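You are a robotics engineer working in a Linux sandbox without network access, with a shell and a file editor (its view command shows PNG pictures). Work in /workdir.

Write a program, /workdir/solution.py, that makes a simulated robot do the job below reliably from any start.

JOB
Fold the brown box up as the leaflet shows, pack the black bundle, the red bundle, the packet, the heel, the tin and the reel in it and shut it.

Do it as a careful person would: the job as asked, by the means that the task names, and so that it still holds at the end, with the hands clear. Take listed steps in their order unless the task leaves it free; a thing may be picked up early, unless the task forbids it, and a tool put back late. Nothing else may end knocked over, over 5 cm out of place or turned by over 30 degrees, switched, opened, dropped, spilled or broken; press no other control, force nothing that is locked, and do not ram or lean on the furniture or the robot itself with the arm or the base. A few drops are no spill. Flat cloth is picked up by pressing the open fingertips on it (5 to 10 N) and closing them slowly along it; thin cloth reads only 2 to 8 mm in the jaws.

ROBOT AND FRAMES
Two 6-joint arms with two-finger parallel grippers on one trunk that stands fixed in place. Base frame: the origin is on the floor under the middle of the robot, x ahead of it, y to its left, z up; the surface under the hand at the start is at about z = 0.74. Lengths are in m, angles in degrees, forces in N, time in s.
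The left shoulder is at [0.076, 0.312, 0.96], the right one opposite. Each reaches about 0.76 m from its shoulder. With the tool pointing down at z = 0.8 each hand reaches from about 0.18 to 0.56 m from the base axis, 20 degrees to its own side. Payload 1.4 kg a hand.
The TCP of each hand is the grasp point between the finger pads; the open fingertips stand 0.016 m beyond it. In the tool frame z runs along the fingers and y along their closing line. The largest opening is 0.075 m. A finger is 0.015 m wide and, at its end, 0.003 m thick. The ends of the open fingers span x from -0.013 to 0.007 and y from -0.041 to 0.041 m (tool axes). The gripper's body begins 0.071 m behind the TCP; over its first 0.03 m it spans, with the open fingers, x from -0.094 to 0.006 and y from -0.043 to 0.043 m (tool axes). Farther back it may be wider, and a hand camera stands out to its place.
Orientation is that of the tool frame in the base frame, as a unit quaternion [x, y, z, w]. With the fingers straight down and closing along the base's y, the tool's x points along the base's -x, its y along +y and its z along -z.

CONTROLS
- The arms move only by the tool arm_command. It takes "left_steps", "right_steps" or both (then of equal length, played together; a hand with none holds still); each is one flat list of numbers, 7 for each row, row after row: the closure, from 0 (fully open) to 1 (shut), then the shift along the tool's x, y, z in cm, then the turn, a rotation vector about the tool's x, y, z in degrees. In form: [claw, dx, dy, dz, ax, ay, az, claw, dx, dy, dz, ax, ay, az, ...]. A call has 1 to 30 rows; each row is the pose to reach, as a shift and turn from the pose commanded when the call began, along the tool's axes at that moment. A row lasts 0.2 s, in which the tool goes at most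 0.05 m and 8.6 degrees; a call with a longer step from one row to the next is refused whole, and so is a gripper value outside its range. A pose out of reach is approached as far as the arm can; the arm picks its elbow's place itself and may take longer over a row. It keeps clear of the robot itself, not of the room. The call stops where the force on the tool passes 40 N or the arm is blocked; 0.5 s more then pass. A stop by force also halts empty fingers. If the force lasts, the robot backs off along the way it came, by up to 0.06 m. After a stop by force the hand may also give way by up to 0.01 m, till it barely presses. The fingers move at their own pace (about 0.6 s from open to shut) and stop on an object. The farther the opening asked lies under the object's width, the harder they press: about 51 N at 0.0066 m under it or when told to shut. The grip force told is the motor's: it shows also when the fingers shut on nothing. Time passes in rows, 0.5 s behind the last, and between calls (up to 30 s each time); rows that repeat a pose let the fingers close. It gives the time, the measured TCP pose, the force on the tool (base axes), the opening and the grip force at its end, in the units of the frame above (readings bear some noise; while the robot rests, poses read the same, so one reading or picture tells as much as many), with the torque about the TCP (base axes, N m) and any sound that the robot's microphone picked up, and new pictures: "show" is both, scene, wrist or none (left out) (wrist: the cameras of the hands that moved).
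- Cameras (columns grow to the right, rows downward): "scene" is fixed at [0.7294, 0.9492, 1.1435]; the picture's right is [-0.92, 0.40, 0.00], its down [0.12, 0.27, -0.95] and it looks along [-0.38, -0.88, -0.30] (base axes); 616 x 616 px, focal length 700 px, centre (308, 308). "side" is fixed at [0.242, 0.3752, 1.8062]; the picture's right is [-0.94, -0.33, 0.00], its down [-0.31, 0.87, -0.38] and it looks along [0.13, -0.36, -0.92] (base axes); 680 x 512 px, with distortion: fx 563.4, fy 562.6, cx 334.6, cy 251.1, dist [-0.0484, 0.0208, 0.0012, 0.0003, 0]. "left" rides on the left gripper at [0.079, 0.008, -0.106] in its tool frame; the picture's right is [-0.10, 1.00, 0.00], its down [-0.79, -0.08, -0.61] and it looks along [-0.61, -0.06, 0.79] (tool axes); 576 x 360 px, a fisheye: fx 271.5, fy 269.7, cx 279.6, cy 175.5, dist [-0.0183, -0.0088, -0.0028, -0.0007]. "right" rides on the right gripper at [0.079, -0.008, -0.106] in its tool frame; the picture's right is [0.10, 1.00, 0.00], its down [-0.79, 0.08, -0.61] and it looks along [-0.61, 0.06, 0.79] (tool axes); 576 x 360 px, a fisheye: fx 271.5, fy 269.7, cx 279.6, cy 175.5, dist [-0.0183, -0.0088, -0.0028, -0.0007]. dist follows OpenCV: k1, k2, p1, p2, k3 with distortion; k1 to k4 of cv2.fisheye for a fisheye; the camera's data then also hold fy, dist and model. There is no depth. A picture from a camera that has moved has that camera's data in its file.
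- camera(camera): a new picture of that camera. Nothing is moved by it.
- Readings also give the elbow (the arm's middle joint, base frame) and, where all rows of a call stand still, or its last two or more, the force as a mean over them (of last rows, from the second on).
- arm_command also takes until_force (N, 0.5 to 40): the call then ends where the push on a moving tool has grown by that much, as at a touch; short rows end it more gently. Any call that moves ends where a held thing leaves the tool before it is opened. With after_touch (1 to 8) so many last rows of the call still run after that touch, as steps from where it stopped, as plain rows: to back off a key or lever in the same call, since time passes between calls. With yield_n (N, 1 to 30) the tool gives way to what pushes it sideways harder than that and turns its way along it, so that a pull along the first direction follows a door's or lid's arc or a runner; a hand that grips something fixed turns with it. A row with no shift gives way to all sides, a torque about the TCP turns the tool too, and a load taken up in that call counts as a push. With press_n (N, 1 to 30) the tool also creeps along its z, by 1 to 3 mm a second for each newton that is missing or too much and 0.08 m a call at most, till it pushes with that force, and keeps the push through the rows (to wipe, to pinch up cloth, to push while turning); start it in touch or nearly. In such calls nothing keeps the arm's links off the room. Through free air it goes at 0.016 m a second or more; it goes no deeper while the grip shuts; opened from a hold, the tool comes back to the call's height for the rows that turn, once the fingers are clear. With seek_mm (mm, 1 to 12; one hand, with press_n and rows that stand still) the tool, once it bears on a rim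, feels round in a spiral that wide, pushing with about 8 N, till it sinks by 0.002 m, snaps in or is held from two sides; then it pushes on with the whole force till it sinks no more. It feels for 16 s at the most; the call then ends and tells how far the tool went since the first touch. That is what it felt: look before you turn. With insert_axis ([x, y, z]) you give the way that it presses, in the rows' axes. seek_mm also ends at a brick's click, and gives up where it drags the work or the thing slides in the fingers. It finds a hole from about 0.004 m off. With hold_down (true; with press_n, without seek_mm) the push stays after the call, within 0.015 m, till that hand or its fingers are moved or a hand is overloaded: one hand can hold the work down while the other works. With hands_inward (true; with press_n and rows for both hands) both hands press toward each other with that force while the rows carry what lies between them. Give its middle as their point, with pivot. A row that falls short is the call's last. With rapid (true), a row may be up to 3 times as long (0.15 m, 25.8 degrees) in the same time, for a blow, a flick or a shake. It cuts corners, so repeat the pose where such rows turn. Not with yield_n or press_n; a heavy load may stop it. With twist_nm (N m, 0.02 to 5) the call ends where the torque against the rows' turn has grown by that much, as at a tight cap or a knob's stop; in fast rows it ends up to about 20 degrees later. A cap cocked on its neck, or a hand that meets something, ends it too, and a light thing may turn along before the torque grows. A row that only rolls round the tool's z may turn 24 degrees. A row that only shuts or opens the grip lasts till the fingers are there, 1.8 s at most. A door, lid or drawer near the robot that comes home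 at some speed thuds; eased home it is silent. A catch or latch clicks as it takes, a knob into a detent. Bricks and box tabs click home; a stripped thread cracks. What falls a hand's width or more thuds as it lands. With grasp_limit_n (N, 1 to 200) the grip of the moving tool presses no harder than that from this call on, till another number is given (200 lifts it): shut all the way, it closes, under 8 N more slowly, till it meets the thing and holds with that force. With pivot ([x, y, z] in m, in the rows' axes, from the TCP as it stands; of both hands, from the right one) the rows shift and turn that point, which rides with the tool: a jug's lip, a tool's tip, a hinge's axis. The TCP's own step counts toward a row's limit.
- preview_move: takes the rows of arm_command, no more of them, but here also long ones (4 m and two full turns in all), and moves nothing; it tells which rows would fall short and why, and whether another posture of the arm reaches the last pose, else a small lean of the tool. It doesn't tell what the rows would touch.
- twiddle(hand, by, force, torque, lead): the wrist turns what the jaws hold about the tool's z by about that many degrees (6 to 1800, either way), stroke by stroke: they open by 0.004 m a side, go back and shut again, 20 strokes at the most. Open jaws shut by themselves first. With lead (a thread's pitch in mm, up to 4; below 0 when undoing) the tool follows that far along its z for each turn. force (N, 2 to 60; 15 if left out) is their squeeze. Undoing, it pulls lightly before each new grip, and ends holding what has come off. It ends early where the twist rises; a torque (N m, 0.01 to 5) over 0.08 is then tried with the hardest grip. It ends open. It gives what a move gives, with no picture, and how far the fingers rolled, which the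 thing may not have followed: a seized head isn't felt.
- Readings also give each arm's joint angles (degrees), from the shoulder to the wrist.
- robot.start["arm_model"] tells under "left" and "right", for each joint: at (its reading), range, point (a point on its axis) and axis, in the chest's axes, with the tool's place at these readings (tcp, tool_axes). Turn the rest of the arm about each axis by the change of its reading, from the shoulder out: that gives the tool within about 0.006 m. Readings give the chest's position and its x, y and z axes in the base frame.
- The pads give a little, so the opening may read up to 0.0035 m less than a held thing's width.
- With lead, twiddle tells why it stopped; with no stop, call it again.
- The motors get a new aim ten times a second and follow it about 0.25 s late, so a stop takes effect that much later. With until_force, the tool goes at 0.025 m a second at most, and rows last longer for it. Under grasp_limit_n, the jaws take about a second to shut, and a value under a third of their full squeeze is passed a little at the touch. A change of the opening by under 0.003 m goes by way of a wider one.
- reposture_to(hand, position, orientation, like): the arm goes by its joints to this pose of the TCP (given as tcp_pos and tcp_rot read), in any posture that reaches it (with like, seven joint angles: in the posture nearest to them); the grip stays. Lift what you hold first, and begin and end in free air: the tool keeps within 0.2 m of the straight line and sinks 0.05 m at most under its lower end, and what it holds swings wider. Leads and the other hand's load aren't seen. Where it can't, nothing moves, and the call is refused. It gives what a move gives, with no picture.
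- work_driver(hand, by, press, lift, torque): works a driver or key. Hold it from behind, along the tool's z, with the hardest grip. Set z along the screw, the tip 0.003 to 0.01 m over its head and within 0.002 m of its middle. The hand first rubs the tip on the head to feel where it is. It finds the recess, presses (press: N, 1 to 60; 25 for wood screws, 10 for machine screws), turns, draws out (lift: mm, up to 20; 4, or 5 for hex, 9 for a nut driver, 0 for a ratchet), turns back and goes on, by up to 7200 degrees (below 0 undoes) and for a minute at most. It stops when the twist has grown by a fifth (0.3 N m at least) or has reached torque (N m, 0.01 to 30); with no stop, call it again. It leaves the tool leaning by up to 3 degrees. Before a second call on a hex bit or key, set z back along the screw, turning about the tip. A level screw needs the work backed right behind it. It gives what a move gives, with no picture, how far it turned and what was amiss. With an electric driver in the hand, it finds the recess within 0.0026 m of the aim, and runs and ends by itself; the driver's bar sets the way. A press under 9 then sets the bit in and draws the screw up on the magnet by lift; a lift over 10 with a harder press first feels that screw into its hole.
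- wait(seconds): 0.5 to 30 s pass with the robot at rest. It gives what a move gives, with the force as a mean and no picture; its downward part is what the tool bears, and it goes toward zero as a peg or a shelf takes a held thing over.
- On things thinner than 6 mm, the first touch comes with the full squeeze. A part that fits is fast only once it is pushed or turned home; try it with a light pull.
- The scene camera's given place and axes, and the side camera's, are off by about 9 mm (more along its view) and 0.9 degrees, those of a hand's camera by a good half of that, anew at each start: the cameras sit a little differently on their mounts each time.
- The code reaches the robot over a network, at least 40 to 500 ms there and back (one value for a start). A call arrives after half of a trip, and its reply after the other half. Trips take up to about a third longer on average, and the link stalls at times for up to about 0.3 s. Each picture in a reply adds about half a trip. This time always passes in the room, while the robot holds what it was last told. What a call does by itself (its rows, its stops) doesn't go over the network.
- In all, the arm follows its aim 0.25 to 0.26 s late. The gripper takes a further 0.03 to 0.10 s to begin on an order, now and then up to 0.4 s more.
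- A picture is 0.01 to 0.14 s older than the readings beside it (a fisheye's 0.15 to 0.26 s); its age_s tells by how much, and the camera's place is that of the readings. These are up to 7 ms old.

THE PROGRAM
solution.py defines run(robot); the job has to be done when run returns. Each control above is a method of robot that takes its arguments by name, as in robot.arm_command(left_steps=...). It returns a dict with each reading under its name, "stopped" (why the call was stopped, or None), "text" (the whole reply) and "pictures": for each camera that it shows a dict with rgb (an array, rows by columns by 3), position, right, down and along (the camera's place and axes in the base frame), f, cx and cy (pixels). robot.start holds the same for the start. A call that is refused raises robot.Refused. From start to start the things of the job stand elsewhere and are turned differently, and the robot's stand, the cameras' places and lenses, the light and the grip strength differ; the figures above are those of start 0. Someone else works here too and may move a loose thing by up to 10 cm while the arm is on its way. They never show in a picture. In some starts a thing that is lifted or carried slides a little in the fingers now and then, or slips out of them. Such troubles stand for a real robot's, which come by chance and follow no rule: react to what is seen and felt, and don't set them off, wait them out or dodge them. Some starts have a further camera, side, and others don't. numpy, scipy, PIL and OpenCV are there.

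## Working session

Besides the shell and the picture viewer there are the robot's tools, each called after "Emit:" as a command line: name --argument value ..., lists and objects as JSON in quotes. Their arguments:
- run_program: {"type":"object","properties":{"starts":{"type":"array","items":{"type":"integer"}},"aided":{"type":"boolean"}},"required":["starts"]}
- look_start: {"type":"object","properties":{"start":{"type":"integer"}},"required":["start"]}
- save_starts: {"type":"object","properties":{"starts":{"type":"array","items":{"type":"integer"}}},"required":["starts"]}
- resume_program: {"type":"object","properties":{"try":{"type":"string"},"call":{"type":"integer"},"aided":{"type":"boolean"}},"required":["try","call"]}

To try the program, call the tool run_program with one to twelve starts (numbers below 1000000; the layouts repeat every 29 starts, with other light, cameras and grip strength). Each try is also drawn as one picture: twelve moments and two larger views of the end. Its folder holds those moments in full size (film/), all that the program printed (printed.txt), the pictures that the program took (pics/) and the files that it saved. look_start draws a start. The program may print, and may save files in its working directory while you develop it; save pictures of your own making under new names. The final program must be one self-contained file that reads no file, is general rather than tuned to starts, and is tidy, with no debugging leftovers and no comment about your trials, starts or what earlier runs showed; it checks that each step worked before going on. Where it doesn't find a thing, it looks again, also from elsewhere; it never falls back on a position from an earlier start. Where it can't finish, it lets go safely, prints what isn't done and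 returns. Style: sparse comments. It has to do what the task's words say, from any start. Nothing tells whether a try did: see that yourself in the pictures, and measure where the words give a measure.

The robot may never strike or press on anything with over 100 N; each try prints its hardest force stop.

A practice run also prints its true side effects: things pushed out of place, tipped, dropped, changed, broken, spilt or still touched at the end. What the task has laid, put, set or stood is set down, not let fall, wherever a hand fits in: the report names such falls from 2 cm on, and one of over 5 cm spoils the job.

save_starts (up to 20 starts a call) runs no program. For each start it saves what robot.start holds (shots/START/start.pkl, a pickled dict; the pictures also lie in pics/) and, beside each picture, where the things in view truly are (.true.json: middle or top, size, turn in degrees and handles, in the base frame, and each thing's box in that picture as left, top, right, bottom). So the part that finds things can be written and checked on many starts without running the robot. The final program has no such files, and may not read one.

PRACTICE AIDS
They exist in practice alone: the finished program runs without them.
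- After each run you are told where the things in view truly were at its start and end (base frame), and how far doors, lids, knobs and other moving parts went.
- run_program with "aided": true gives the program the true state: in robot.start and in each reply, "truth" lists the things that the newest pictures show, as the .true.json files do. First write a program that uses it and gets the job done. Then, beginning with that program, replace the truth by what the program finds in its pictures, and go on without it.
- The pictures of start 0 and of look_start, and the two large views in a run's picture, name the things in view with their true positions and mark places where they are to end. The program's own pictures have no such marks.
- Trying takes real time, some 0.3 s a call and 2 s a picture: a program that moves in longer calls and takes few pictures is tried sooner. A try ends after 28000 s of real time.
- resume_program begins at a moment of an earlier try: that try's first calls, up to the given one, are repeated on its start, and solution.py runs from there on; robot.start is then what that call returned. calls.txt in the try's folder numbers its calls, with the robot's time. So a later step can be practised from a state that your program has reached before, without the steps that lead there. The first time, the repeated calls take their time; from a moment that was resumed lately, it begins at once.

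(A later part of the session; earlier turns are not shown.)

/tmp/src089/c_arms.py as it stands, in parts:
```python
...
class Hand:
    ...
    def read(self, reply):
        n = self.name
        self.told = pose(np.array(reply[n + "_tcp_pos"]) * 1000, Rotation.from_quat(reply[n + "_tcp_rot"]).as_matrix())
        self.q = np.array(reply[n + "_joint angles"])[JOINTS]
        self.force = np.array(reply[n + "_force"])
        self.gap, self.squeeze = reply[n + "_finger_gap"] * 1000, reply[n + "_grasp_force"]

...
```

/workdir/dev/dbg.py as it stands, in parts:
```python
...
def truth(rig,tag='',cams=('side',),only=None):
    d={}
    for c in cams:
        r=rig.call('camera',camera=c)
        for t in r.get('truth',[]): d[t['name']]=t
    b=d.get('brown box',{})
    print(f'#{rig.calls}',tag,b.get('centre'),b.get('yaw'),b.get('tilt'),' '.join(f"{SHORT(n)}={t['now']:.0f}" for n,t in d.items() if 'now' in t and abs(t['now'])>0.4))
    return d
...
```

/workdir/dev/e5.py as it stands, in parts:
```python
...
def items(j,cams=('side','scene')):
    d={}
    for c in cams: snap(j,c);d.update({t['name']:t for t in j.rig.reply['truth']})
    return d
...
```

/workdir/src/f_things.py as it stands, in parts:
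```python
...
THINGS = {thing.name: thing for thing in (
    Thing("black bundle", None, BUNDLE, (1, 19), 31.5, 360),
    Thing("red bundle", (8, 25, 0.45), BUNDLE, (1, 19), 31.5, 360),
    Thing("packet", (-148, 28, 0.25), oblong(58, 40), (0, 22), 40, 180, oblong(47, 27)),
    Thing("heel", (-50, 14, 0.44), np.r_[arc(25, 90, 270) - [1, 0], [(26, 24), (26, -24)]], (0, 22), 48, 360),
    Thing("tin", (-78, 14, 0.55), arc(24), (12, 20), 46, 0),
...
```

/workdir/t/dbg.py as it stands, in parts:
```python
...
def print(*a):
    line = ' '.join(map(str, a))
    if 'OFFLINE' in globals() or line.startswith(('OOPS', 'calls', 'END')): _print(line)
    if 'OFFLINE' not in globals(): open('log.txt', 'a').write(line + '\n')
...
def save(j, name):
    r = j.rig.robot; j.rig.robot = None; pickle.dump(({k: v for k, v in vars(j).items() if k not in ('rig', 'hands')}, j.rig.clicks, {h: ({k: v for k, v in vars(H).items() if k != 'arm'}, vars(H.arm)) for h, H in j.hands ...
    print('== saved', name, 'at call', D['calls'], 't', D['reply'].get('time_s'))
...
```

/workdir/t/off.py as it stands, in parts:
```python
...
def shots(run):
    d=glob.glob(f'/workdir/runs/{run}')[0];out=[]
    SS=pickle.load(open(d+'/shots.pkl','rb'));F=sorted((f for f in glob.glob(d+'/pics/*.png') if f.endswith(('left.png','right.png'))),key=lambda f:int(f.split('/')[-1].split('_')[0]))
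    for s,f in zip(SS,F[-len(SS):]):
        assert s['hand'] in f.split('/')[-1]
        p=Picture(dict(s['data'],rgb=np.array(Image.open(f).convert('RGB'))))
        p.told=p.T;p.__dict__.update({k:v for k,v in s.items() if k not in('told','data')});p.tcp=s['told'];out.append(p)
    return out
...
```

```bash
cd /workdir && cat src/f_things.py t/dbg.py t/x4.py t/x5.py t/g.sh last.sh
```

```text
# ---- seeing the things to pack

def oblong(length, width):
    return np.array([(1, 1), (1, -1), (-1, -1), (-1, 1)]) * [length / 2, width / 2]


def arc(radius, first=0, last=340):
    a = np.radians(np.arange(first, last + 1, 20))
    return radius * np.c_[np.cos(a), -np.sin(a)]


def coloured(picture, hue, spread, least):
    stray = np.abs(wrap(picture.hue - hue))
    return ramp(stray, spread + 3, spread - 3) * ramp(picture.saturation, 0.85 * least, 1.15 * least)


class Thing:
    """A thing's look: hue, its spread and the least saturation; the outline and heights of the coloured part; a white
    patch on top; the turn after which it looks the same. It is gripped across its y, where it is `width` wide."""

    def __init__(self, name, colour, outline, heights, width, period, patch=None):
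        self.name, self.colour, self.width, self.period, self.height = name, colour, width, period, heights[-1]
        self.outline, outline = outline, between(np.r_[outline, outline[:1]], max(1, 24 // len(outline)))
        self.body = np.array([(*p, z) for p in outline for z in heights[:2]])
        self.patch = None if patch is None else np.array([(*p, self.height) for p in patch])
        self.radius = np.linalg.norm(outline, axis=1).max()
        self.jaws = np.array([(x, s * (width / 2 + y), 0) for x in (-24, -14, -4, 7) for y in (3, 11) for s in (1, -1)])

    def mask(self, picture):
        """From 0 to 1, how much each pixel has this thing's colour."""
        if self.colour:
            return coloured(picture, *self.colour)
        around = np.percentile(picture.light[::4, ::4][picture.free[::4, ::4] > 0], 75)
        return ramp(around - picture.light, 0.7, 1.0) * ramp(picture.saturation, 0.3, 0.22)

    def drawn(self, picture, T, corner, size):
        """The pixels of a window that the coloured part covers when the thing stands at T."""
        image = np.zeros((2 * size[1], 2 * size[0]), np.uint8)
        for points, value in ((self.body, 255), (self.patch, 0)):
            if points is not None:
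                px = 2 * (picture.project(apply(T, points)) - corner) + 0.5
                cv2.fillConvexPoly(image, cv2.convexHull(np.int32(px * 16)), value, cv2.LINE_8, 4)
        return cv2.resize(image, tuple(size), interpolation=cv2.INTER_AREA) / np.float32(255)

    def fit(self, picture, mask, strips, place, level):
        """Slides and turns the thing over its colour: its pose, how well the two overlap, how many pixels show."""
        reach = picture.project(np.c_[arc(self.radius + 35) + place, np.full(18, level + self.height / 2)])
        corner = np.maximum(reach.min(0), 0).astype(int)
        size = np.minimum(reach.max(0), mask.shape[::-1]).astype(int) - corner
        if size.min() < 6:
            return None, 0, 0
        window = np.s_[corner[1]:corner[1] + size[1], corner[0]:corner[0] + size[0]]
        free = picture.free[window]
        colour = np.maximum(mask[window], strips[window]) * free
        vote = 2.4 * colour - free

        def standing(v):
            return pose([*v[:2], level], rot(Z, v[2]))

        def score(v):
            return (self.drawn(picture, standing(v), corner, size) * vote).sum()

        best, view = [], unit(place - picture.T[:2, 3])
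        for yaw in np.arange(0, max(self.period, 1), 45):
            v = max((np.array([*place + ahead * view, yaw]) for ahead in range(0, 19, 3)), key=score)
            now = score(v)
            for step in (8, 4, 2, 1, 0.5):
                moves = step * np.diag([1, 1, 57 / self.radius])[:3 if self.period else 2]
                for _ in range(6):
                    value, move = max(((score(v + m), m) for m in (*moves, *-moves)), key=lambda pair: pair[0])
                    if value <= now:
                        break
                    now, v = value, v + move
                if best and step == 4 and now < 0.8 * max(best)[0]:
                    break
            best.append((now, *v))
        T = standing(max(best)[1:])
        drawn = self.drawn(picture, T, corner, size)
        near = cv2.dilate(drawn, np.ones((int(size.min() / 5) | 1,) * 2))
        shown = (drawn * free).sum()
        overlap = (drawn * colour).sum() / (shown + ((near - drawn) * colour).sum() + 1)
        if "bundle" in self.name:
            overlap *= ramp(min((drawn * part[window]).sum() for part in (mask, strips * (1 - mask))) / (shown + 1), 0, 0.06)
        return T, overlap, shown * ramp(shown / (drawn.sum() + 1), 0.3, 1)

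    def find(self, picture, allowed, level=TABLE):
        """Where the thing may be in a picture: pose, overlap and pixels for each blob of its colour and size."""
        mask = self.mask(picture)
        strips = coloured(picture, *PINK) * ramp(picture.saturation, 0.45, 0.35) * ("bundle" in self.name)
        blobs = cv2.morphologyEx(np.uint8(np.maximum(mask, strips) * picture.free > 0.5), cv2.MORPH_CLOSE, np.ones((7, 7)))
        count, labels, stats, middles = cv2.connectedComponentsWithStats(blobs)
        own, pink = (np.bincount(labels.ravel(), part.ravel()) / (stats[:, 4] + 1) for part in (mask, strips))
        likely = (np.arange(count) > 0) & (own > 0.2) & (pink >= 0.03 * ("bundle" in self.name))
        out = []
        for area, middle in zip(stats[likely, 4], middles[likely]):
            p = picture.on_level(middle, level + 0.7 * self.height)
            usual = (self.radius * picture.f[0] / np.linalg.norm(p - picture.T[:3, 3])) ** 2
            if area > 30 and 0.1 < area / usual < 7 and allowed(p):
                out.append(self.fit(picture, mask, strips, p[:2], level))
        return [found for found in out if found[1] > 0.3]


TABLE_HALF = 320
PINK = (-12, 20, 0.12)
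BUNDLE = mirrored([(-51, 10), (33, 16.5), (53, 16.5)])
THINGS = {thing.name: thing for thing in (
    Thing("black bundle", None, BUNDLE, (1, 19), 31.5, 360),
    Thing("red bundle", (8, 25, 0.45), BUNDLE, (1, 19), 31.5, 360),
    Thing("packet", (-148, 28, 0.25), oblong(58, 40), (0, 22), 40, 180, oblong(47, 27)),
    Thing("heel", (-50, 14, 0.44), np.r_[arc(25, 90, 270) - [1, 0], [(26, 24), (26, -24)]], (0, 22), 48, 360),
    Thing("tin", (-78, 14, 0.55), arc(24), (12, 20), 46, 0),
    Thing("reel", (137, 28, 0.35), arc(16), (2, 28, 30), 33, 0, arc(17.5)))}


def find_thing(thing, pictures, allowed, least=0.5):
    """The pose that most of the pictures agree on, or None."""
    found = [f for picture in pictures for f in thing.find(picture, allowed) if f[1] > least and f[2] > 20]
    weights = np.array([overlap ** 4 * np.sqrt(pixels) for _, overlap, pixels in found])
    places = np.array([T[:3, 3] for T, _, _ in found])
    support = [weights[np.linalg.norm(places - p, axis=1) < 25].sum() + w for p, w in zip(places, weights)]
    return found[np.argmax(support)][0] if found else None


def table_middle(pictures, near):
    """The y of the table's middle, from the straight edges at its two sides."""
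    ys = np.arange(-160, 161, 2.0) + near
    lines = np.stack(np.meshgrid(np.arange(260, 620, 8), ys, TABLE), -1)[:, :, 0]

    def edge(side):
        hits, seen = 0, 20
        for picture in pictures:
            layers = np.dstack([picture.free, picture.light, picture.saturation])
            inner, outer = (sample(layers, picture.project(lines + side * (TABLE_HALF + y) * Y)) for y in (-7, 7))
            shown, change = inner[..., 0] * outer[..., 0], np.abs(inner - outer) @ [0, 1, 3]
            hits += (shown * ramp(change, 0.08, 0.25) * ramp(inner[..., 2], 0.16, 0.08)).sum(1)
            seen += shown.sum(1)
        return hits / seen

    return ys[np.argmax(edge(1) + edge(-1))]

import pickle, time as _time
_print = print
def print(*a):
    line = ' '.join(map(str, a))
    if 'OFFLINE' in globals() or line.startswith(('OOPS', 'calls', 'END')): _print(line)
    if 'OFFLINE' not in globals(): open('log.txt', 'a').write(line + '\n')
np.set_printoptions(precision=1, suppress=True, linewidth=190)
SHORT = lambda n: n.replace('brown box ', '').replace('right ', 'R').replace('left ', 'L').replace('front ', 'f').replace('back ', 'b').replace('lid ', 'l').replace(' ', '')
KEY = lambda n: (lambda k: {'front wall': 'front', 'wall top': 'top', 'inner wall': 'inner', 'back wall': 'back', 'lid flap': 'flap'}.get(k, k))(n.replace('brown box ', '').replace('lid wing', 'wing'))
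D = dict(calls=0, reply={}, shots=[], t0=_time.time(), pics=0)
_call = Rig.call
def _call2(self, control, **a):
    r = _call(self, control, **a); D['calls'] += 1; D['reply'] = r
    if control != 'camera': open('replies.txt', 'a').write(f"#{D['calls']} {control} " + ' | '.join(l for l in r['text'].split('\n') if not l.startswith(('chest', 'left_elbow', 'right_elbow', 'truth')) and 'torque' not in l and '_rot' not in l)[:1200] + '\n')
    if control == 'reposture_to': print('   RESYNC', D['calls'], a['hand'])
    if control == 'wait':
        if r['stopped']: print('   WAITSTOP', r['stopped'])
        status('   waited', ('side', 'ear') if not self.clicks else ('wing', 'lid', 'back wall', 'flap'))
    for l in r['text'].split('\n'):
        if 'heard' in l: print('   SOUND', D['calls'], l[:120])
    return r
Rig.call = _call2
_picture = Rig.picture
def _picture2(self, name):
    p = _picture(self, name); r = D['reply']; D['pics'] += 1
    p.call = D['calls']; p.truth = {t['name']: t for t in r.get('truth', [])}
    D['shots'].append(dict(call=D['calls'], hand=name, T=p.T, q=p.q, way=p.way, gap=p.gap, truth=p.truth, told=self.hands[name].told, data={k: v for k, v in r['pictures'][name].items() if k != 'rgb'}, hands={h: (H.T, H.gap) for h, H in self.hands.items()}))
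    return p
Rig.picture = _picture2
_send = Rig.send
def _send2(self, rows, *a):
    r = _send(self, rows, *a); short = [l for l in r['text'].split('\n') if 'out of reach' in l]
    if r['stopped'] or short: print('   STOP', D['calls'], list(rows[0]), str(r['stopped'] or short[0][58:])[:80], *[(self.hands[n].tip - [0, 0, TABLE]).round() for n in rows[0]]); return r
    for n in rows[0]:
        H = self.hands[n]; d = apart(H.sent, H.told)
        if np.linalg.norm(H.push) < 0.5 and (d[0] > 24 or d[1] > 7) and len(rows) < 30: print('   OFF', D['calls'], n, '%.0f mm %.1f deg' % d, H.q, H.force)
    return r
Rig.send = _send2
def finish():
    pickle.dump(D['shots'], open('shots.pkl', 'wb'))
    print('calls', D['calls'], 'pics', D['pics'], 'real %.0f' % (_time.time() - D['t0']), 'cpu %.0f' % _time.process_time(), 'start', _time.strftime('%H:%M:%S', _time.gmtime(D['t0'])))
def true_box(tr):
    b = tr.get('brown box')
    if not b: return None
    R = rot(Z, b['yaw'] + 90)
    if b['tilt'] > 2: return pose(np.array(b['centre']) * 1000, R @ rot(Y, -b['tilt'])) @ pose(-1.2 * Z)
    return on_table(b['centre'][0] * 1000, b['centre'][1] * 1000, b['yaw'] + 90)
TR = {}
def status(tag='', keys=None):
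    tr = {t['name']: t for t in D['reply'].get('truth', [])}; b = tr.get('brown box')
    print(f"#{D['calls']}", tag, b and f"({b['centre'][0]*1000:.0f},{b['centre'][1]*1000:.0f}) y{b['yaw']+90:.0f} t{b['tilt']}", ' '.join(f"{SHORT(KEY(n))}={t['now']:.0f}" for n, t in tr.items() if 'now' in t and abs(t['now']) > 2.5 and (keys is None or any(k in KEY(n) for k in keys))))
_look = Worker.look
def _look2(self, *a, **k):
    import sys
    n0 = len(D['shots']); prior = (self.box, dict(self.angles), dict(self.doubt))
    s = _look(self, *a, **k); tr = {}
    for p in s.pictures: tr.update(p.truth)
    for sh in D['shots'][n0:]: sh.update(look=(n0, prior, k), by=sys._getframe(1).f_code.co_name, cal={h: (H.mount, H.arm.error, self.white[h]) for h, H in self.hands.items()})
    B = true_box(tr); e = ''
    if B is not None:
        D.setdefault('M', self.box @ inv(B)); E = inv(D['M'] @ B) @ self.box
        e = f"box err {E[:3,3].round().astype(int).tolist()} {heading(E[:3,0]):.0f}"
    A = {KEY(n): t['now'] for n, t in tr.items() if 'now' in t}
    print(f"#{D['calls']} look {sys._getframe(1).f_code.co_name} {''.join(p.hand[0] for p in s.pictures)} n{s.matched} s{s.share:.2f} {e}", ' '.join(f"{SHORT(n)}={A[n]:.0f}({self.angles[n]-A[n]:+.0f}{'?'*int(s.doubt[n]>4)})" for n in HINGES if n in A and (abs(self.angles[n] - A[n]) > 4 or prior[2][n] > 6)))
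    return s
Worker.look = _look2
def trace(cls, *names, keys=None):
    for n in names:
        def wrapped(self, *a, _f=getattr(cls, n), _n=n, **k):
            try: r = _f(self, *a, **k)
            except Failed as e: status(f'!! {_n} {e}'); raise
            status(f"{_n} {' '.join(str(x) for x in a if isinstance(x, str))} g{self.hands['left'].gap:.1f}/{self.hands['right'].gap:.1f}", keys); return r
        setattr(cls, n, wrapped)
def save(j, name):
    r = j.rig.robot; j.rig.robot = None; pickle.dump(({k: v for k, v in vars(j).items() if k not in ('rig', 'hands')}, j.rig.clicks, {h: ({k: v for k, v in vars(H).items() if k != 'arm'}, vars(H.arm)) for h, H in j.hands.items()}, D.get('M')), open(name + '.pkl', 'wb')); j.rig.robot = r
    print('== saved', name, 'at call', D['calls'], 't', D['reply'].get('time_s'))
def restore(cls, robot, path):
    import glob
    a, clicks, hands, D['M'] = pickle.load(open(glob.glob(f'/workdir/runs/{path}.pkl')[0], 'rb'))
    j = cls.__new__(cls); vars(j).update(a); j.rig = Rig.__new__(Rig); j.rig.robot, j.rig.clicks, j.rig.still = robot, clicks, False; j.hands = j.rig.hands = {}
    for h, (u, v) in hands.items():
        H = Hand.__new__(Hand); vars(H).update(u); H.arm = Arm.__new__(Arm); vars(H.arm).update(v); j.hands[h] = H; q = H.q; H.read(robot.start)
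        if np.abs(q - H.q).max() > 2: print('restore mismatch', h, H.q - q)
    return j
def oops(e):
    import traceback
    print('OOPS', repr(e)[:200], [f'{f.name}:{f.lineno}' for f in traceback.extract_tb(e.__traceback__) if f.name != 'wrapped'][-6:])
def snap(j, *cams):
    for c in cams: j.rig.call('camera', camera=c)
def tru(n): return next((t for t in D['reply'].get('truth', []) if KEY(t['name']) == n), {})
def see(j, *names):
    got = {}
    for c in ('side', 'scene', 'left', 'right'):
        if all(n in got for n in names): break
        try: j.rig.call('camera', camera=c)
        except Exception: continue
        got.update({KEY(t['name']): t.get('now') for t in D['reply'].get('truth', [])})
    return [got.get(n) for n in names]
def watch_push(every=4):
    po = Worker.push_over
    def po2(s, hand, panel, spot, *a, **k):
        go = Worker.go; par = PANELS[panel][0]
        def go2(s, h, *st, **k):
            for i in range(0, len(st), every):
                go(s, h, *st[i:i + every], **k); e, w = see(s, panel, par); H = s.hands[h]
                F = frames({**s.angles, panel: e or 0, par: w or 0})[panel]; L = apply(inv(s.frame(h) @ F), H.tip) * MIRROR[h]
                print('     ', SHORT(panel), e, 'wall', w, 'tip on blank', L, 'lag', s.frame(h)[:3, :3].T @ (H.tip - apply(H.goal, TIP)), 'F %.1f' % np.linalg.norm(H.push))
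        Worker.go = go2
        try: po(s, hand, panel, spot, *a, **k)
        finally: Worker.go = go
    Worker.push_over = po2
import sys
trace(Packer,'slide_blank','drag','pick','set_down',keys=())
trace(Folder,'pinch_ear','push_over',keys=('side','ear'))
trace(Folder,'take_wall','raise_front','roll_front','latch_front',keys=('front','top','inner','back','side'))
trace(Folder,'back_up','take_edge','carry','take_front',keys=('back','lid','wing','flap'))
trace(Job,'lower_lid','bend_flap','tuck_flap','press_lid',keys=('back wall','lid','flap'))
def _T(*n): return ' '.join(f"{SHORT(k)}={tru(k).get('now',np.nan):.0f}" for k in n)
_go=Worker.go
def _go2(s,h,*st,**k):
    _go(s,h,*st,**k);f=sys._getframe(1)
    if f.f_code.co_name=='roll_front' and 'aim' in f.f_locals:
        H=s.hands[h];print('     roll aim',int(f.f_locals['aim']),'F %.1f'%f.f_locals['force'],s.where(h,TIP+Y*H.gap/2)[::2],_T('front','top','inner','left side','left front ear','right front ear'))
Worker.go=_go2
_at=Worker.attempt
def _at2(s,h,*st,**k):
    r=_at(s,h,*st,**k)
    if sys._getframe(1).f_code.co_name=='latch_front': print('     latch',s.where(h)[::2],'gap %.1f'%s.hands[h].gap,'grip',D['reply'].get(h+'_grasp_force'),'F %.0f'%s.hands[h].push[2],_T('front','top','inner'))
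    return r
Worker.attempt=_at2
_fo=Job.follow
def _fo2(s,**l):
    _fo(s,**l);b=tru('brown box');print('     fol',' '.join(f"{h[0]} {s.load[h]:.1f} {s.where(h).round().astype(int)}{(MIRROR[h]*apply(inv(s.frame(h))@l[h][0],TIP))[::2].round().astype(int)}" for h in l),_T('back','lid','flap'),b and np.round(np.array(b['centre'][:2])*1000))
Job.follow=_fo2
_pk=Packer.pack
_gl=Packer.glance
def _gl2(s,h,n):
    r=_gl(s,h,n);D['seen']=r and apply(inv(s.box),s.places[n][:3,3]).round();return r
Packer.glance=_gl2
def _pk2(s,n):
    _pk(s,n);t=tru(n);B=true_box({u['name']:u for u in D['reply'].get('truth',[])})
    print('  packed',n,'in_box',n not in s.loose,'seen',D['seen'],'true',t and B is not None and (apply(inv(B),np.array(t['centre'])*1000).round(),t['tilt']))
Packer.pack=_pk2
_rec=Packer.recover
def _rec2(s):
    e=sys.exc_info()[1]
    if e is not None:
        import traceback;print('  RECOVER',D['calls'],str(e)[:90],[f.name for f in traceback.extract_tb(e.__traceback__) if f.name not in('wrapped','_go2')][-6:]);D['rec']=D.get('rec',0)+1
        if D['rec']>MAXREC: raise RuntimeError('too many')
    _rec(s)
Packer.recover=_rec2
MAXREC=9
def stages(j,first='a'):
    try:
        if first<='a':
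            j.prepare();print('home',j.home[:2,3],'middle',j.middle,'edge %.0f'%j.edge,{n:T is not None and apply(inv(j.home),T[:3,3])[:2].round().tolist() for n,T in j.places.items()});save(j,'a')
        if first<='b': j.fold();save(j,'h')
        if first<='h': j.fill();save(j,'p')
        j.close();j.rig.call('camera',camera='scene');print('END ok',_T('back','lid','flap'))
    except Exception as e: oops(e)
    finish()
_sd=Packer.set_down
def run(robot): stages(Job(robot))
MODE=None
def provoke(robot,modes):
    global MODE
    for s,m in modes.items():
        st=pickle.load(open(f'/workdir/shots/{s}/start.pkl','rb'))
        if np.allclose(st['left_tcp_pos']+st['right_tcp_pos'],robot.start['left_tcp_pos']+robot.start['right_tcp_pos'],atol=6e-4): MODE=m
    print('mode',MODE)
ONCE={}
def once(k):
    ONCE[k]=ONCE.get(k,0)+1;return ONCE[k]==1
_lf=Folder.latch_front
def _lf2(s,h):
    if MODE=='rolled' and once('l'): raise Failed('provoked')
    _lf(s,h)
Folder.latch_front=_lf2
_g3=Worker.go
def _go3(s,h,*st,**k):
    f=sys._getframe(1)
    if MODE=='half' and f.f_code.co_name=='roll_front' and f.f_locals.get('aim',0)>118 and once('h'): raise Failed('provoked')
    _go(s,h,*st,**k)
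    if f.f_code.co_name=='roll_front':
        H=s.hands[h];print('     roll aim',int(f.f_locals.get('aim',-1)),'F %.1f'%f.f_locals.get('force',0),s.where(h,TIP+Y*H.gap/2)[::2],_T('front','top','inner','left side','left front ear','right front ear'))
    if MODE in('drop','drop2') and f.f_code.co_name=='travel' and sys._getframe(2).f_code.co_name=='set_down' and s.walled():
        n=sys._getframe(2).f_locals['name']
        if n in {'drop':('black bundle','heel','reel'),'drop2':('red bundle','packet','tin')}[MODE] and once(n):
            H=s.hands[h];d={'black bundle':(-45,25),'heel':(10,30),'reel':(-30,-30),'red bundle':(-35,-10),'packet':(0,28),'tin':(-20,20)}[n]
            _go(s,h,Step(pose(s.box[:3,:3]@[*d,0])@H.goal,pace=10),Step(None,70,rows=3),Step(None,0,rows=5));print('  DROPPED',n,D['calls'])
Worker.go=_go3
def run(robot):
    provoke(robot,{3:'rolled',5:'half'});stages(Job(robot))
g () 
{ 
    grep -E "^#($2) " runs/$1/replies.txt | python3 -c "
import sys,re
for l in sys.stdin:
    g=lambda k:(re.search(k+r': ([^|]*)',l) or [0,''])[1].strip()
    h='$3'
    print(l.split()[0],g('time_s'),g(h+'_tcp_pos'),g(h+'_force'),'gap',g(h+'_finger_gap'),g(h+'_grasp_force'),(re.search('(stopped[^|]{0,170}|heard[^|]*)',l) or [''])[0])
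"
}
#!/bin/bash
cd /workdir; date +%H:%M; n=$(ls runs | tail -1 | cut -c1-3)
for d in runs/${n}_*${2}; do echo "== $d"; grep -vE "${3:-zzzz}" $d/log.txt | sed 's/np.float64//g; s/\(\.[0-9]\)[0-9]\{6,\}/\1/g' | tail -${1:-60} | cut -c1-190; done
```

```bash
cd /workdir && . t/g.sh; grep -nE "^#5[3-6][0-9]|packed|SOUND 5" runs/090_start28/log.txt | cut -c1-170 | tail -40; g 090_start28 "54[5-9]|55[0-9]|560" right; ls runs/090_start28 runs/090_start28/pics | head -30
```

```text
130:  packed reel in_box True seen [35. 69. -0.] true (array([34., 69., 18.]), 0)
135:  packed black bundle in_box True seen [ 3. 24. -0.] true (array([ 1., 24., 13.]), 0)
140:  packed packet in_box True seen [-20.  70.   0.] true (array([-24.,  70.,  14.]), 0)
147:#533 set_down right red bundle g74.8/41.0 (385,-9) y26 t0 
148:#535 look pack lr n106 s0.83 box err [-1, 1, 0] -0 top=82(+4) inner=98(+4) Rfear=90(-7)
149:  packed red bundle in_box True seen [  6. -24.   0.] true (array([  4., -25.,  13.]), 0)
150:#543 drag right tin g74.8/0.1 (385,-9) y26 t0 
152:#551 pick right tin g74.8/46.2 (385,-9) y26 t0 
153:#554 look set_down lr n105 s0.81 box err [-1, -2, 0] -0 inner=98(+4) Rfear=90(-8)
154:#557 set_down right tin g74.8/54.6 (385,-9) y26 t0 
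155:#559 look pack lr n113 s0.86 box err [1, -2, 0] -0 inner=98(+4) Rfear=90(-7)
156:  packed tin in_box True seen [ 29. -65.   0.] true (array([ 27., -65.,  22.]), 27)
157:#569 drag right heel g74.8/0.0 (385,-9) y26 t0 
168:  packed heel in_box True seen [-31. -69.   0.] true (array([-32., -76.,  14.]), 0)
#546 1226.0 [0.5066, -0.23, 0.809] [1.9, 0.3, 0.3] gap 0.0746 0.0 
#547 1228.4 [0.502, -0.2294, 0.7549] [-1.6, -0.7, 6.8] gap 0.0746 0.0 
#548 1231.8 [0.5037, -0.2327, 0.7611] [0.8, 0.6, 0.4] gap 0.0462 33.6 
#549 1233.0 [0.5, -0.2305, 0.771] [-0.5, 0.0, -1.1] gap 0.0462 32.9 
#550 1234.4 [0.502, -0.2295, 0.794] [0.5, -0.3, -1.0] gap 0.0462 33.4 
#551 1236.2 [0.5017, -0.2309, 0.8331] [-0.1, 0.2, -1.1] gap 0.0462 33.3 
#552 1240.4 [0.4379, -0.0516, 0.825] [0.8, 0.3, 0.6] gap 0.0462 33.3 
#555 1245.6 [0.4428, -0.0565, 0.7745] [-0.4, -1.2, 6.0] gap 0.0462 33.4 
#556 1247.4 [0.448, -0.0543, 0.7779] [-1.3, -1.0, -0.2] gap 0.0552 0.6 
#557 1250.0 [0.4409, -0.0564, 0.8398] [-0.8, 0.0, -0.6] gap 0.0546 0.0 
runs/090_start28:
a.pkl
calls.txt
film
film.png
h.pkl
log.txt
p.pkl
pics
printed.txt
replies.txt
shots.pkl
solution.py

runs/090_start28/pics:
000_left.json
000_left.png
000_right.json
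000_right.png
000_scene.json
000_scene.png
000_side.json
000_side.png
002_left.json
002_left.png
003_right.json
003_right.png
006_left.json
006_left.png
007_right.json
```

```bash
cd /workdir && python3 -c "
from PIL import Image
import glob
fs=sorted(f for f in glob.glob('runs/090_start28/pics/*_right.png') if 544<=int(f.split('/')[-1][:3])<=562)
print(fs)
ims=[Image.open(f) for f in fs][:6]
W=Image.new('RGB',(576*2,360*((len(ims)+1)//2)))
for i,m in enumerate(ims):W.paste(m,(576*(i%2),360*(i//2)))
W.save('/tmp/a.png')"; sed -n 157,168p runs/090_start28/log.txt | cut -c1-120
```

```text
['runs/090_start28/pics/553_right.png', 'runs/090_start28/pics/558_right.png']
#569 drag right heel g74.8/0.0 (385,-9) y26 t0 
#571 pick right heel g74.8/75.2 (385,-9) y26 t0 
#579 drag right heel g74.8/0.1 (385,-9) y26 t0 
#581 pick right heel g74.8/75.0 (385,-9) y26 t0 
#588 drag right heel g74.8/0.0 (385,-9) y26 t0 
   OFF 596 right 26 mm 3.3 deg [ 4.2 61.4 60.1 60.5 89.5 57.7] [-0.7 -0.6 -1.3]
   OFF 598 right 25 mm 2.9 deg [ 4.2 57.1 53.7 70.7 89.8 57.9] [ 0.1  0.  -1.3]
#598 pick right heel g74.8/49.0 (385,-9) y26 t0 
#601 look set_down lr n104 s0.83 box err [-2, -2, 0] -0 inner=98(+4) Lfear=90(-5) Rfear=90(-5)
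#604 set_down right heel g74.8/57.8 (384,-10) y25 t0 
#606 look pack lr n106 s0.92 box err [0, -2, 0] 0 top=82(+4) inner=98(+4) Lfear=90(-5) Rfear=90(-5)
  packed heel in_box True seen [-31. -69.   0.] true (array([-32., -76.,  14.]), 0)
```

View /tmp/a.png

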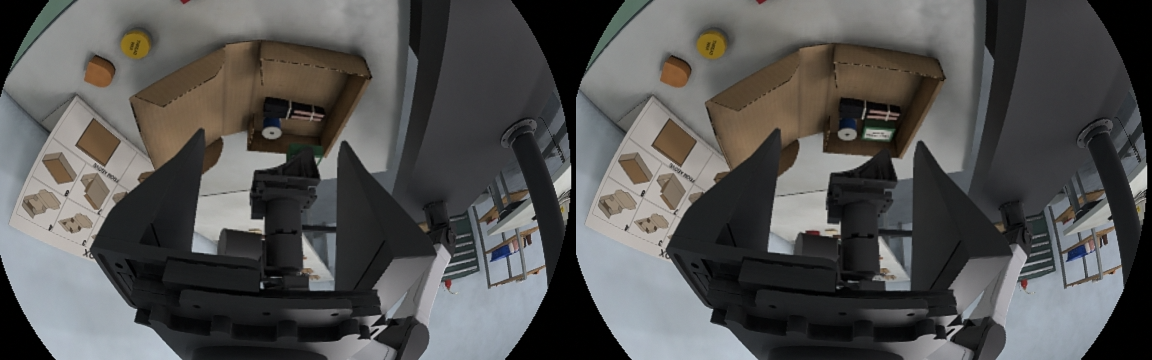

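```bash
cd /workdir && sed -n 1,30p t/off.py; ls runs/090_start28/pics/*_right.png | tail -32 | xargs -n1 basename | tr '\n' ' '
```

```text
OFFLINE=1
import pickle,json,glob,sys
exec(''.join(open(f).read() for f in sorted(glob.glob('/workdir/src/*.py')))+open('/workdir/t/dbg.py').read())
from PIL import Image
from scipy.spatial import cKDTree
def start(s): return pickle.load(open(f'/workdir/shots/{s}/start.pkl','rb'))
ST=start(10);HH={h:Hand(h,ST) for h in HANDS}
def things(s):
    d={}
    for f in glob.glob(f'/workdir/shots/{s}/pics/*.true.json'):
        for t in json.load(open(f))['things']: d[t['name']]=t
    return d
def shots(run):
    d=glob.glob(f'/workdir/runs/{run}')[0];out=[]
    SS=pickle.load(open(d+'/shots.pkl','rb'));F=sorted((f for f in glob.glob(d+'/pics/*.png') if f.endswith(('left.png','right.png'))),key=lambda f:int(f.split('/')[-1].split('_')[0]))
    for s,f in zip(SS,F[-len(SS):]):
        assert s['hand'] in f.split('/')[-1]
        p=Picture(dict(s['data'],rgb=np.array(Image.open(f).convert('RGB'))))
        p.told=p.T;p.__dict__.update({k:v for k,v in s.items() if k not in('told','data')});p.tcp=s['told'];out.append(p)
    return out
def _grid(lo,hi,d=6):
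    return np.stack(np.meshgrid(*[np.linspace(a,b,max(2,int((b-a)/d)+1)) for a,b in zip(lo,hi)]),-1).reshape(-1,3)
def _cyl(a,b,r,d=8):
    u=unit(b-a);v=unit(np.cross(u,[.3,.5,.8]));w=np.cross(u,v);t=np.linspace(0,1,int(np.linalg.norm(b-a)/d)+2);ph=np.linspace(0,2*np.pi,int(6.3*r/d)+4)
    return (a+t[:,None,None]*(b-a)+r*(np.cos(ph)[:,None]*v+np.sin(ph)[:,None]*w)).reshape(-1,3)
_F=[]
for z in np.r_[15,12,np.arange(9,-70,-4)]:
    xl=np.interp(-z,[-15,-9.5,2,22,43,55,60,70],[-3,-8,-17,-30,-50,-75,-94,-94]);t=np.interp(-z,[-15,-12,0,12,20,50,70],[2,3.1,5.3,7.4,10.5,23,25])
    for x in np.linspace(7,xl,max(2,int((7-xl)/4))): _F+=[(x,0,z),(x,t*np.interp(x,[-94,7],[.5,1]),z)]
_F=np.array(_F)
574_right.png 576_right.png 585_right.png 592_right.png 593_right.png 595_right.png 602_right.png 612_right.png 617_right.png 618_right.png 620_right.png 629_right.png 631_right.png 640_right.png 642_right.png 649_right.png 651_right.png 660_right.png 665_right.png 666_right.png 670_right.png 673_right.png 676_right.png 679_right.png 681_right.png 685_right.png 706_right.png 709_right.png 712_right.png 720_right.png 733_right.png 747_right.png 
```

```bash
cd /workdir && cat > /tmp/v.py <<'E'
import sys
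exec(open('/workdir/t/off.py').read())
S=[p for p in shots(sys.argv[1]) if int(sys.argv[2])<=p.call<=int(sys.argv[3]) and (len(sys.argv)<5 or p.hand==sys.argv[4])][:6]
print([(p.call,p.hand) for p in S])
W=Image.new('RGB',(576*2,360*((len(S)+1)//2)))
for i,p in enumerate(S):W.paste(Image.fromarray(p.rgb),(576*(i%2),360*(i//2)))
W.save('/tmp/a.png')
for p in S:
    print(p.call,{n:(np.round(np.array(t['centre'])*1000).astype(int).tolist(),t.get('tilt')) for n,t in p.truth.items() if n in THINGS and n in sys.argv[5:]})
E
python3 /tmp/v.py 090_start28 544 561 right tin
```

```text
[(545, 'right'), (554, 'right'), (559, 'right'), (560, 'right')]
545 {'tin': ([507, -229, 750], 0)}
554 {'tin': ([435, -51, 815], 2)}
559 {'tin': ([438, -56, 762], 27)}
560 {'tin': ([438, -56, 762], 27)}
```

View /tmp/a.png

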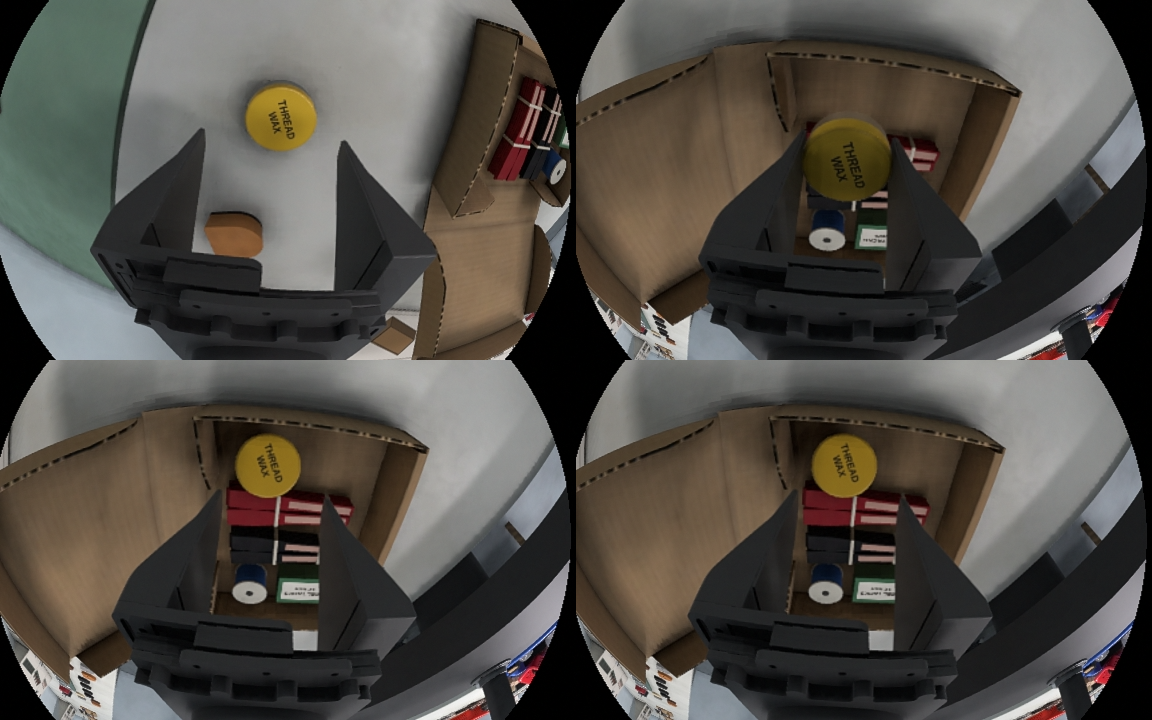

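```bash
cd /workdir && python3 - <<'E'
import re,glob,numpy as np,collections
R=collections.defaultdict(list)
for f in glob.glob('runs/08[89]_*/log.txt')+glob.glob('runs/090_*/log.txt'):
    if '089_start8' in f or '089_start9' in f: continue
    for l in open(f):
        m=re.match(r'\s+packed (.*) in_box .*true \(array\(\[(.*)\]\), (\d+)',l)
        if m:
            v=[float(x) for x in m[2].split(',')]+[float(m[3])]
            if abs(v[0])<80 and abs(v[1])<105: R[m[1]].append(v)
for n,v in R.items():
    v=np.array(v);print(n,len(v),v.mean(0).round(1),v.std(0).round(1),'y',v[:,1].min(),v[:,1].max(),'x',v[:,0].min(),v[:,0].max(),'tilts',v[v[:,3]>3,3])
E
grep -c "^#.* drag" runs/090_*/log.txt; grep -h "^calls" runs/090_*/log.txt; grep -h "saved p" runs/090_*/log.txt
```

```text
black bundle 23 [ 2.4 22.9 13.   0. ] [1.9 1.5 0.  0. ] y 20.0 26.0 x -3.0 6.0 tilts []
packet 24 [-24.5  68.7  14.    0. ] [2.6 0.8 0.  0. ] y 67.0 70.0 x -31.0 -18.0 tilts []
reel 24 [32.7 67.1 18.   0. ] [1.9 3.  0.  0. ] y 62.0 73.0 x 29.0 38.0 tilts []
red bundle 23 [  3.2 -21.3  13.3   1.4] [2.5 3.  1.4 6.7] y -27.0 -16.0 x -2.0 9.0 tilts [33.]
heel 23 [-29.1 -69.8  14.    0. ] [1.5 3.6 0.  0. ] y -76.0 -60.0 x -32.0 -25.0 tilts []
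tin 24 [ 27.7 -66.1  13.4   1.1] [1.9 3.3 1.8 5.4] y -76.0 -62.0 x 25.0 31.0 tilts [27.]
runs/090_start10/log.txt:3
runs/090_start12/log.txt:3
runs/090_start15/log.txt:25
runs/090_start16/log.txt:3
runs/090_start17/log.txt:1
runs/090_start18/log.txt:3
runs/090_start24/log.txt:4
runs/090_start26/log.txt:4
runs/090_start27/log.txt:3
runs/090_start28/log.txt:5
runs/090_start3/log.txt:0
runs/090_start5/log.txt:0
calls 591 pics 201 real 1295 cpu 134 start 06:09:42
calls 868 pics 377 real 1636 cpu 159 start 06:10:35
calls 850 pics 370 real 1738 cpu 213 start 06:09:42
calls 618 pics 209 real 1358 cpu 134 start 06:10:35
calls 840 pics 370 real 1705 cpu 167 start 06:09:38
calls 631 pics 214 real 1347 cpu 134 start 06:10:34
calls 680 pics 223 real 1456 cpu 146 start 06:09:41
calls 763 pics 237 real 1546 cpu 154 start 06:10:36
calls 648 pics 215 real 1422 cpu 146 start 06:10:04
calls 687 pics 218 real 1508 cpu 140 start 06:10:06
calls 467 pics 158 real 973 cpu 115 start 06:10:02
calls 491 pics 169 real 1002 cpu 115 start 06:10:06
== saved p at call 523 t None
== saved p at call 550 t None
== saved p at call 563 t None
== saved p at call 612 t None
== saved p at call 682 t None
== saved p at call 564 t None
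== saved p at call 619 t None
```

```bash
cd /workdir && python3 - <<'E'
import re,glob,numpy as np,collections
R=collections.defaultdict(list)
for d in glob.glob('runs/090_*')+glob.glob('runs/089_*'):
    rep={int(l.split()[0][1:]):l for l in open(d+'/replies.txt') if l[0]=='#'}
    z=lambda c,h:float(re.search(h+r'_tcp_pos: \[[^,]*,[^,]*, ([^\]]*)',rep[c])[1])*1000
    pk={}
    for l in open(d+'/log.txt'):
        m=re.match(r'#(\d+) (pick|set_down) (\w+) (.*) g',l)
        if not m: continue
        c=int(m[1])
        try:
            if m[2]=='pick': pk[m[4]]=z(c-3,m[3])
            elif c>380: R[m[4]].append(round(z(c-2,m[3])-pk[m[4]]-3))
        except Exception as e: pass
for n,v in R.items(): print(n,sorted(v))
E
```

```text
black bundle [-4, -2, 0, 0, 0, 0, 1, 1, 1, 1, 1, 1, 2, 2, 3, 3, 3, 4]
reel [-3, -3, -2, -1, -1, -1, -1, 0, 0, 0, 0, 1, 1, 1, 2, 2, 3]
packet [-3, -3, -2, -1, -1, -1, 0, 0, 0, 0, 0, 0, 0, 1, 7, 8]
tin [-5, -3, -2, -2, -2, -2, -1, -1, -1, 0, 0, 0, 0, 1, 2, 3, 4, 10]
heel [-4, -3, -3, -2, -2, -2, -2, -2, -2, -1, -1, -1, -1, 0, 0, 1, 3]
red bundle [-6, -1, -1, 0, 0, 0, 1, 1, 1, 1, 2, 2, 3, 3, 6, 6, 18]
```

```bash
cd /workdir && grep -l "packed red bundle.*, 33)" runs/0[89]*/log.txt | while read f; do echo $f; grep -B8 -A1 "packed red bundle.*, 33)" $f | cut -c1-150; done
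```

```text
runs/089_start19/log.txt
#469 look aim lr n147 s0.93 box err [-3, 1, 0] 0 top=81(+5) inner=98(+5) Lfear=90(-7) Rfear=90(-5)
#472 look aim lr n132 s0.97 box err [-3, 1, 0] 1 top=81(+5) Lfear=90(-7) Rfear=90(-6)
#472 take_front left g8.8/75.0 (341,-14) y-28 t0 Lbear=96 back=27
#479 look ensure lr n160 s0.98 box err [1, 1, 0] 0 top=81(+6) inner=98(+4) Rfear=90(-7)
#487 pick right red bundle g74.6/32.7 (389,-12) y25 t0 
#490 look set_down lr n100 s0.92 box err [-2, -1, 0] 0 top=81(+6) Lbear=96(+6) Rfear=90(-7)
#498 set_down right red bundle g74.6/41.3 (388,-12) y25 t0 
#500 look pack lr n116 s0.90 box err [-1, 1, 0] 0 top=81(+6) Rfear=90(-7)
  packed red bundle in_box True seen [  8. -24.   0.] true (array([  5., -23.,  20.]), 33)
#509 drag right tin g74.6/0.0 (388,-12) y25 t0 
```

```bash
cd /workdir && . t/g.sh; g 089_start19 "48[3-9]|49[0-9]" right; python3 /tmp/v.py 089_start19 480 501 right "red bundle"
```

```text
#483 1054.6 [0.2503, -0.3405, 0.7553] [-1.3, 2.2, 12.0] gap 0.0598 0.0 
#484 1057.7 [0.26, -0.344, 0.7622] [0.4, 0.8, 0.3] gap 0.0327 33.2 
#485 1058.9 [0.26, -0.3411, 0.7787] [-1.0, -0.9, -0.3] gap 0.0327 33.2 
#486 1060.2 [0.26, -0.343, 0.8018] [-0.2, 0.2, -2.3] gap 0.0327 33.0 
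#487 1061.8 [0.2597, -0.3417, 0.8404] [-0.1, -0.1, -1.0] gap 0.0327 33.3 
#488 1065.1 [0.3935, -0.0224, 0.828] [0.2, 0.3, 0.2] gap 0.0327 32.7 
#491 1069.9 [0.3913, -0.0284, 0.7837] [3.1, 1.0, 14.0] gap 0.0327 32.9 
#492 1073.2 [0.3927, -0.022, 0.7842] [2.6, 0.5, 13.8] gap 0.0327 32.7 
#493 1076.5 [0.3889, -0.0386, 0.7828] [2.1, 1.0, 14.5] gap 0.0327 33.3 
#494 1079.7 [0.4012, -0.034, 0.7839] [3.1, 0.4, 12.0] gap 0.0327 32.7 
#495 1083.0 [0.3809, -0.0308, 0.7835] [1.1, -0.8, 13.8] gap 0.0327 33.2 
#496 1086.4 [0.3935, -0.03, 0.7834] [1.2, 0.0, 13.7] gap 0.0327 33.3 
#497 1088.0 [0.3919, -0.0297, 0.7851] [-0.4, 0.3, -0.7] gap 0.0413 0.0 
#498 1090.5 [0.3921, -0.0315, 0.8508] [0.7, 0.3, -0.8] gap 0.0413 0.1 
[(481, 'right'), (490, 'right'), (500, 'right'), (501, 'right')]
481 {'red bundle': ([264, -337, 750], 0)}
490 {'red bundle': ([401, -20, 814], 1)}
500 {'red bundle': ([402, -31, 760], 33)}
501 {'red bundle': ([402, -31, 760], 33)}
```

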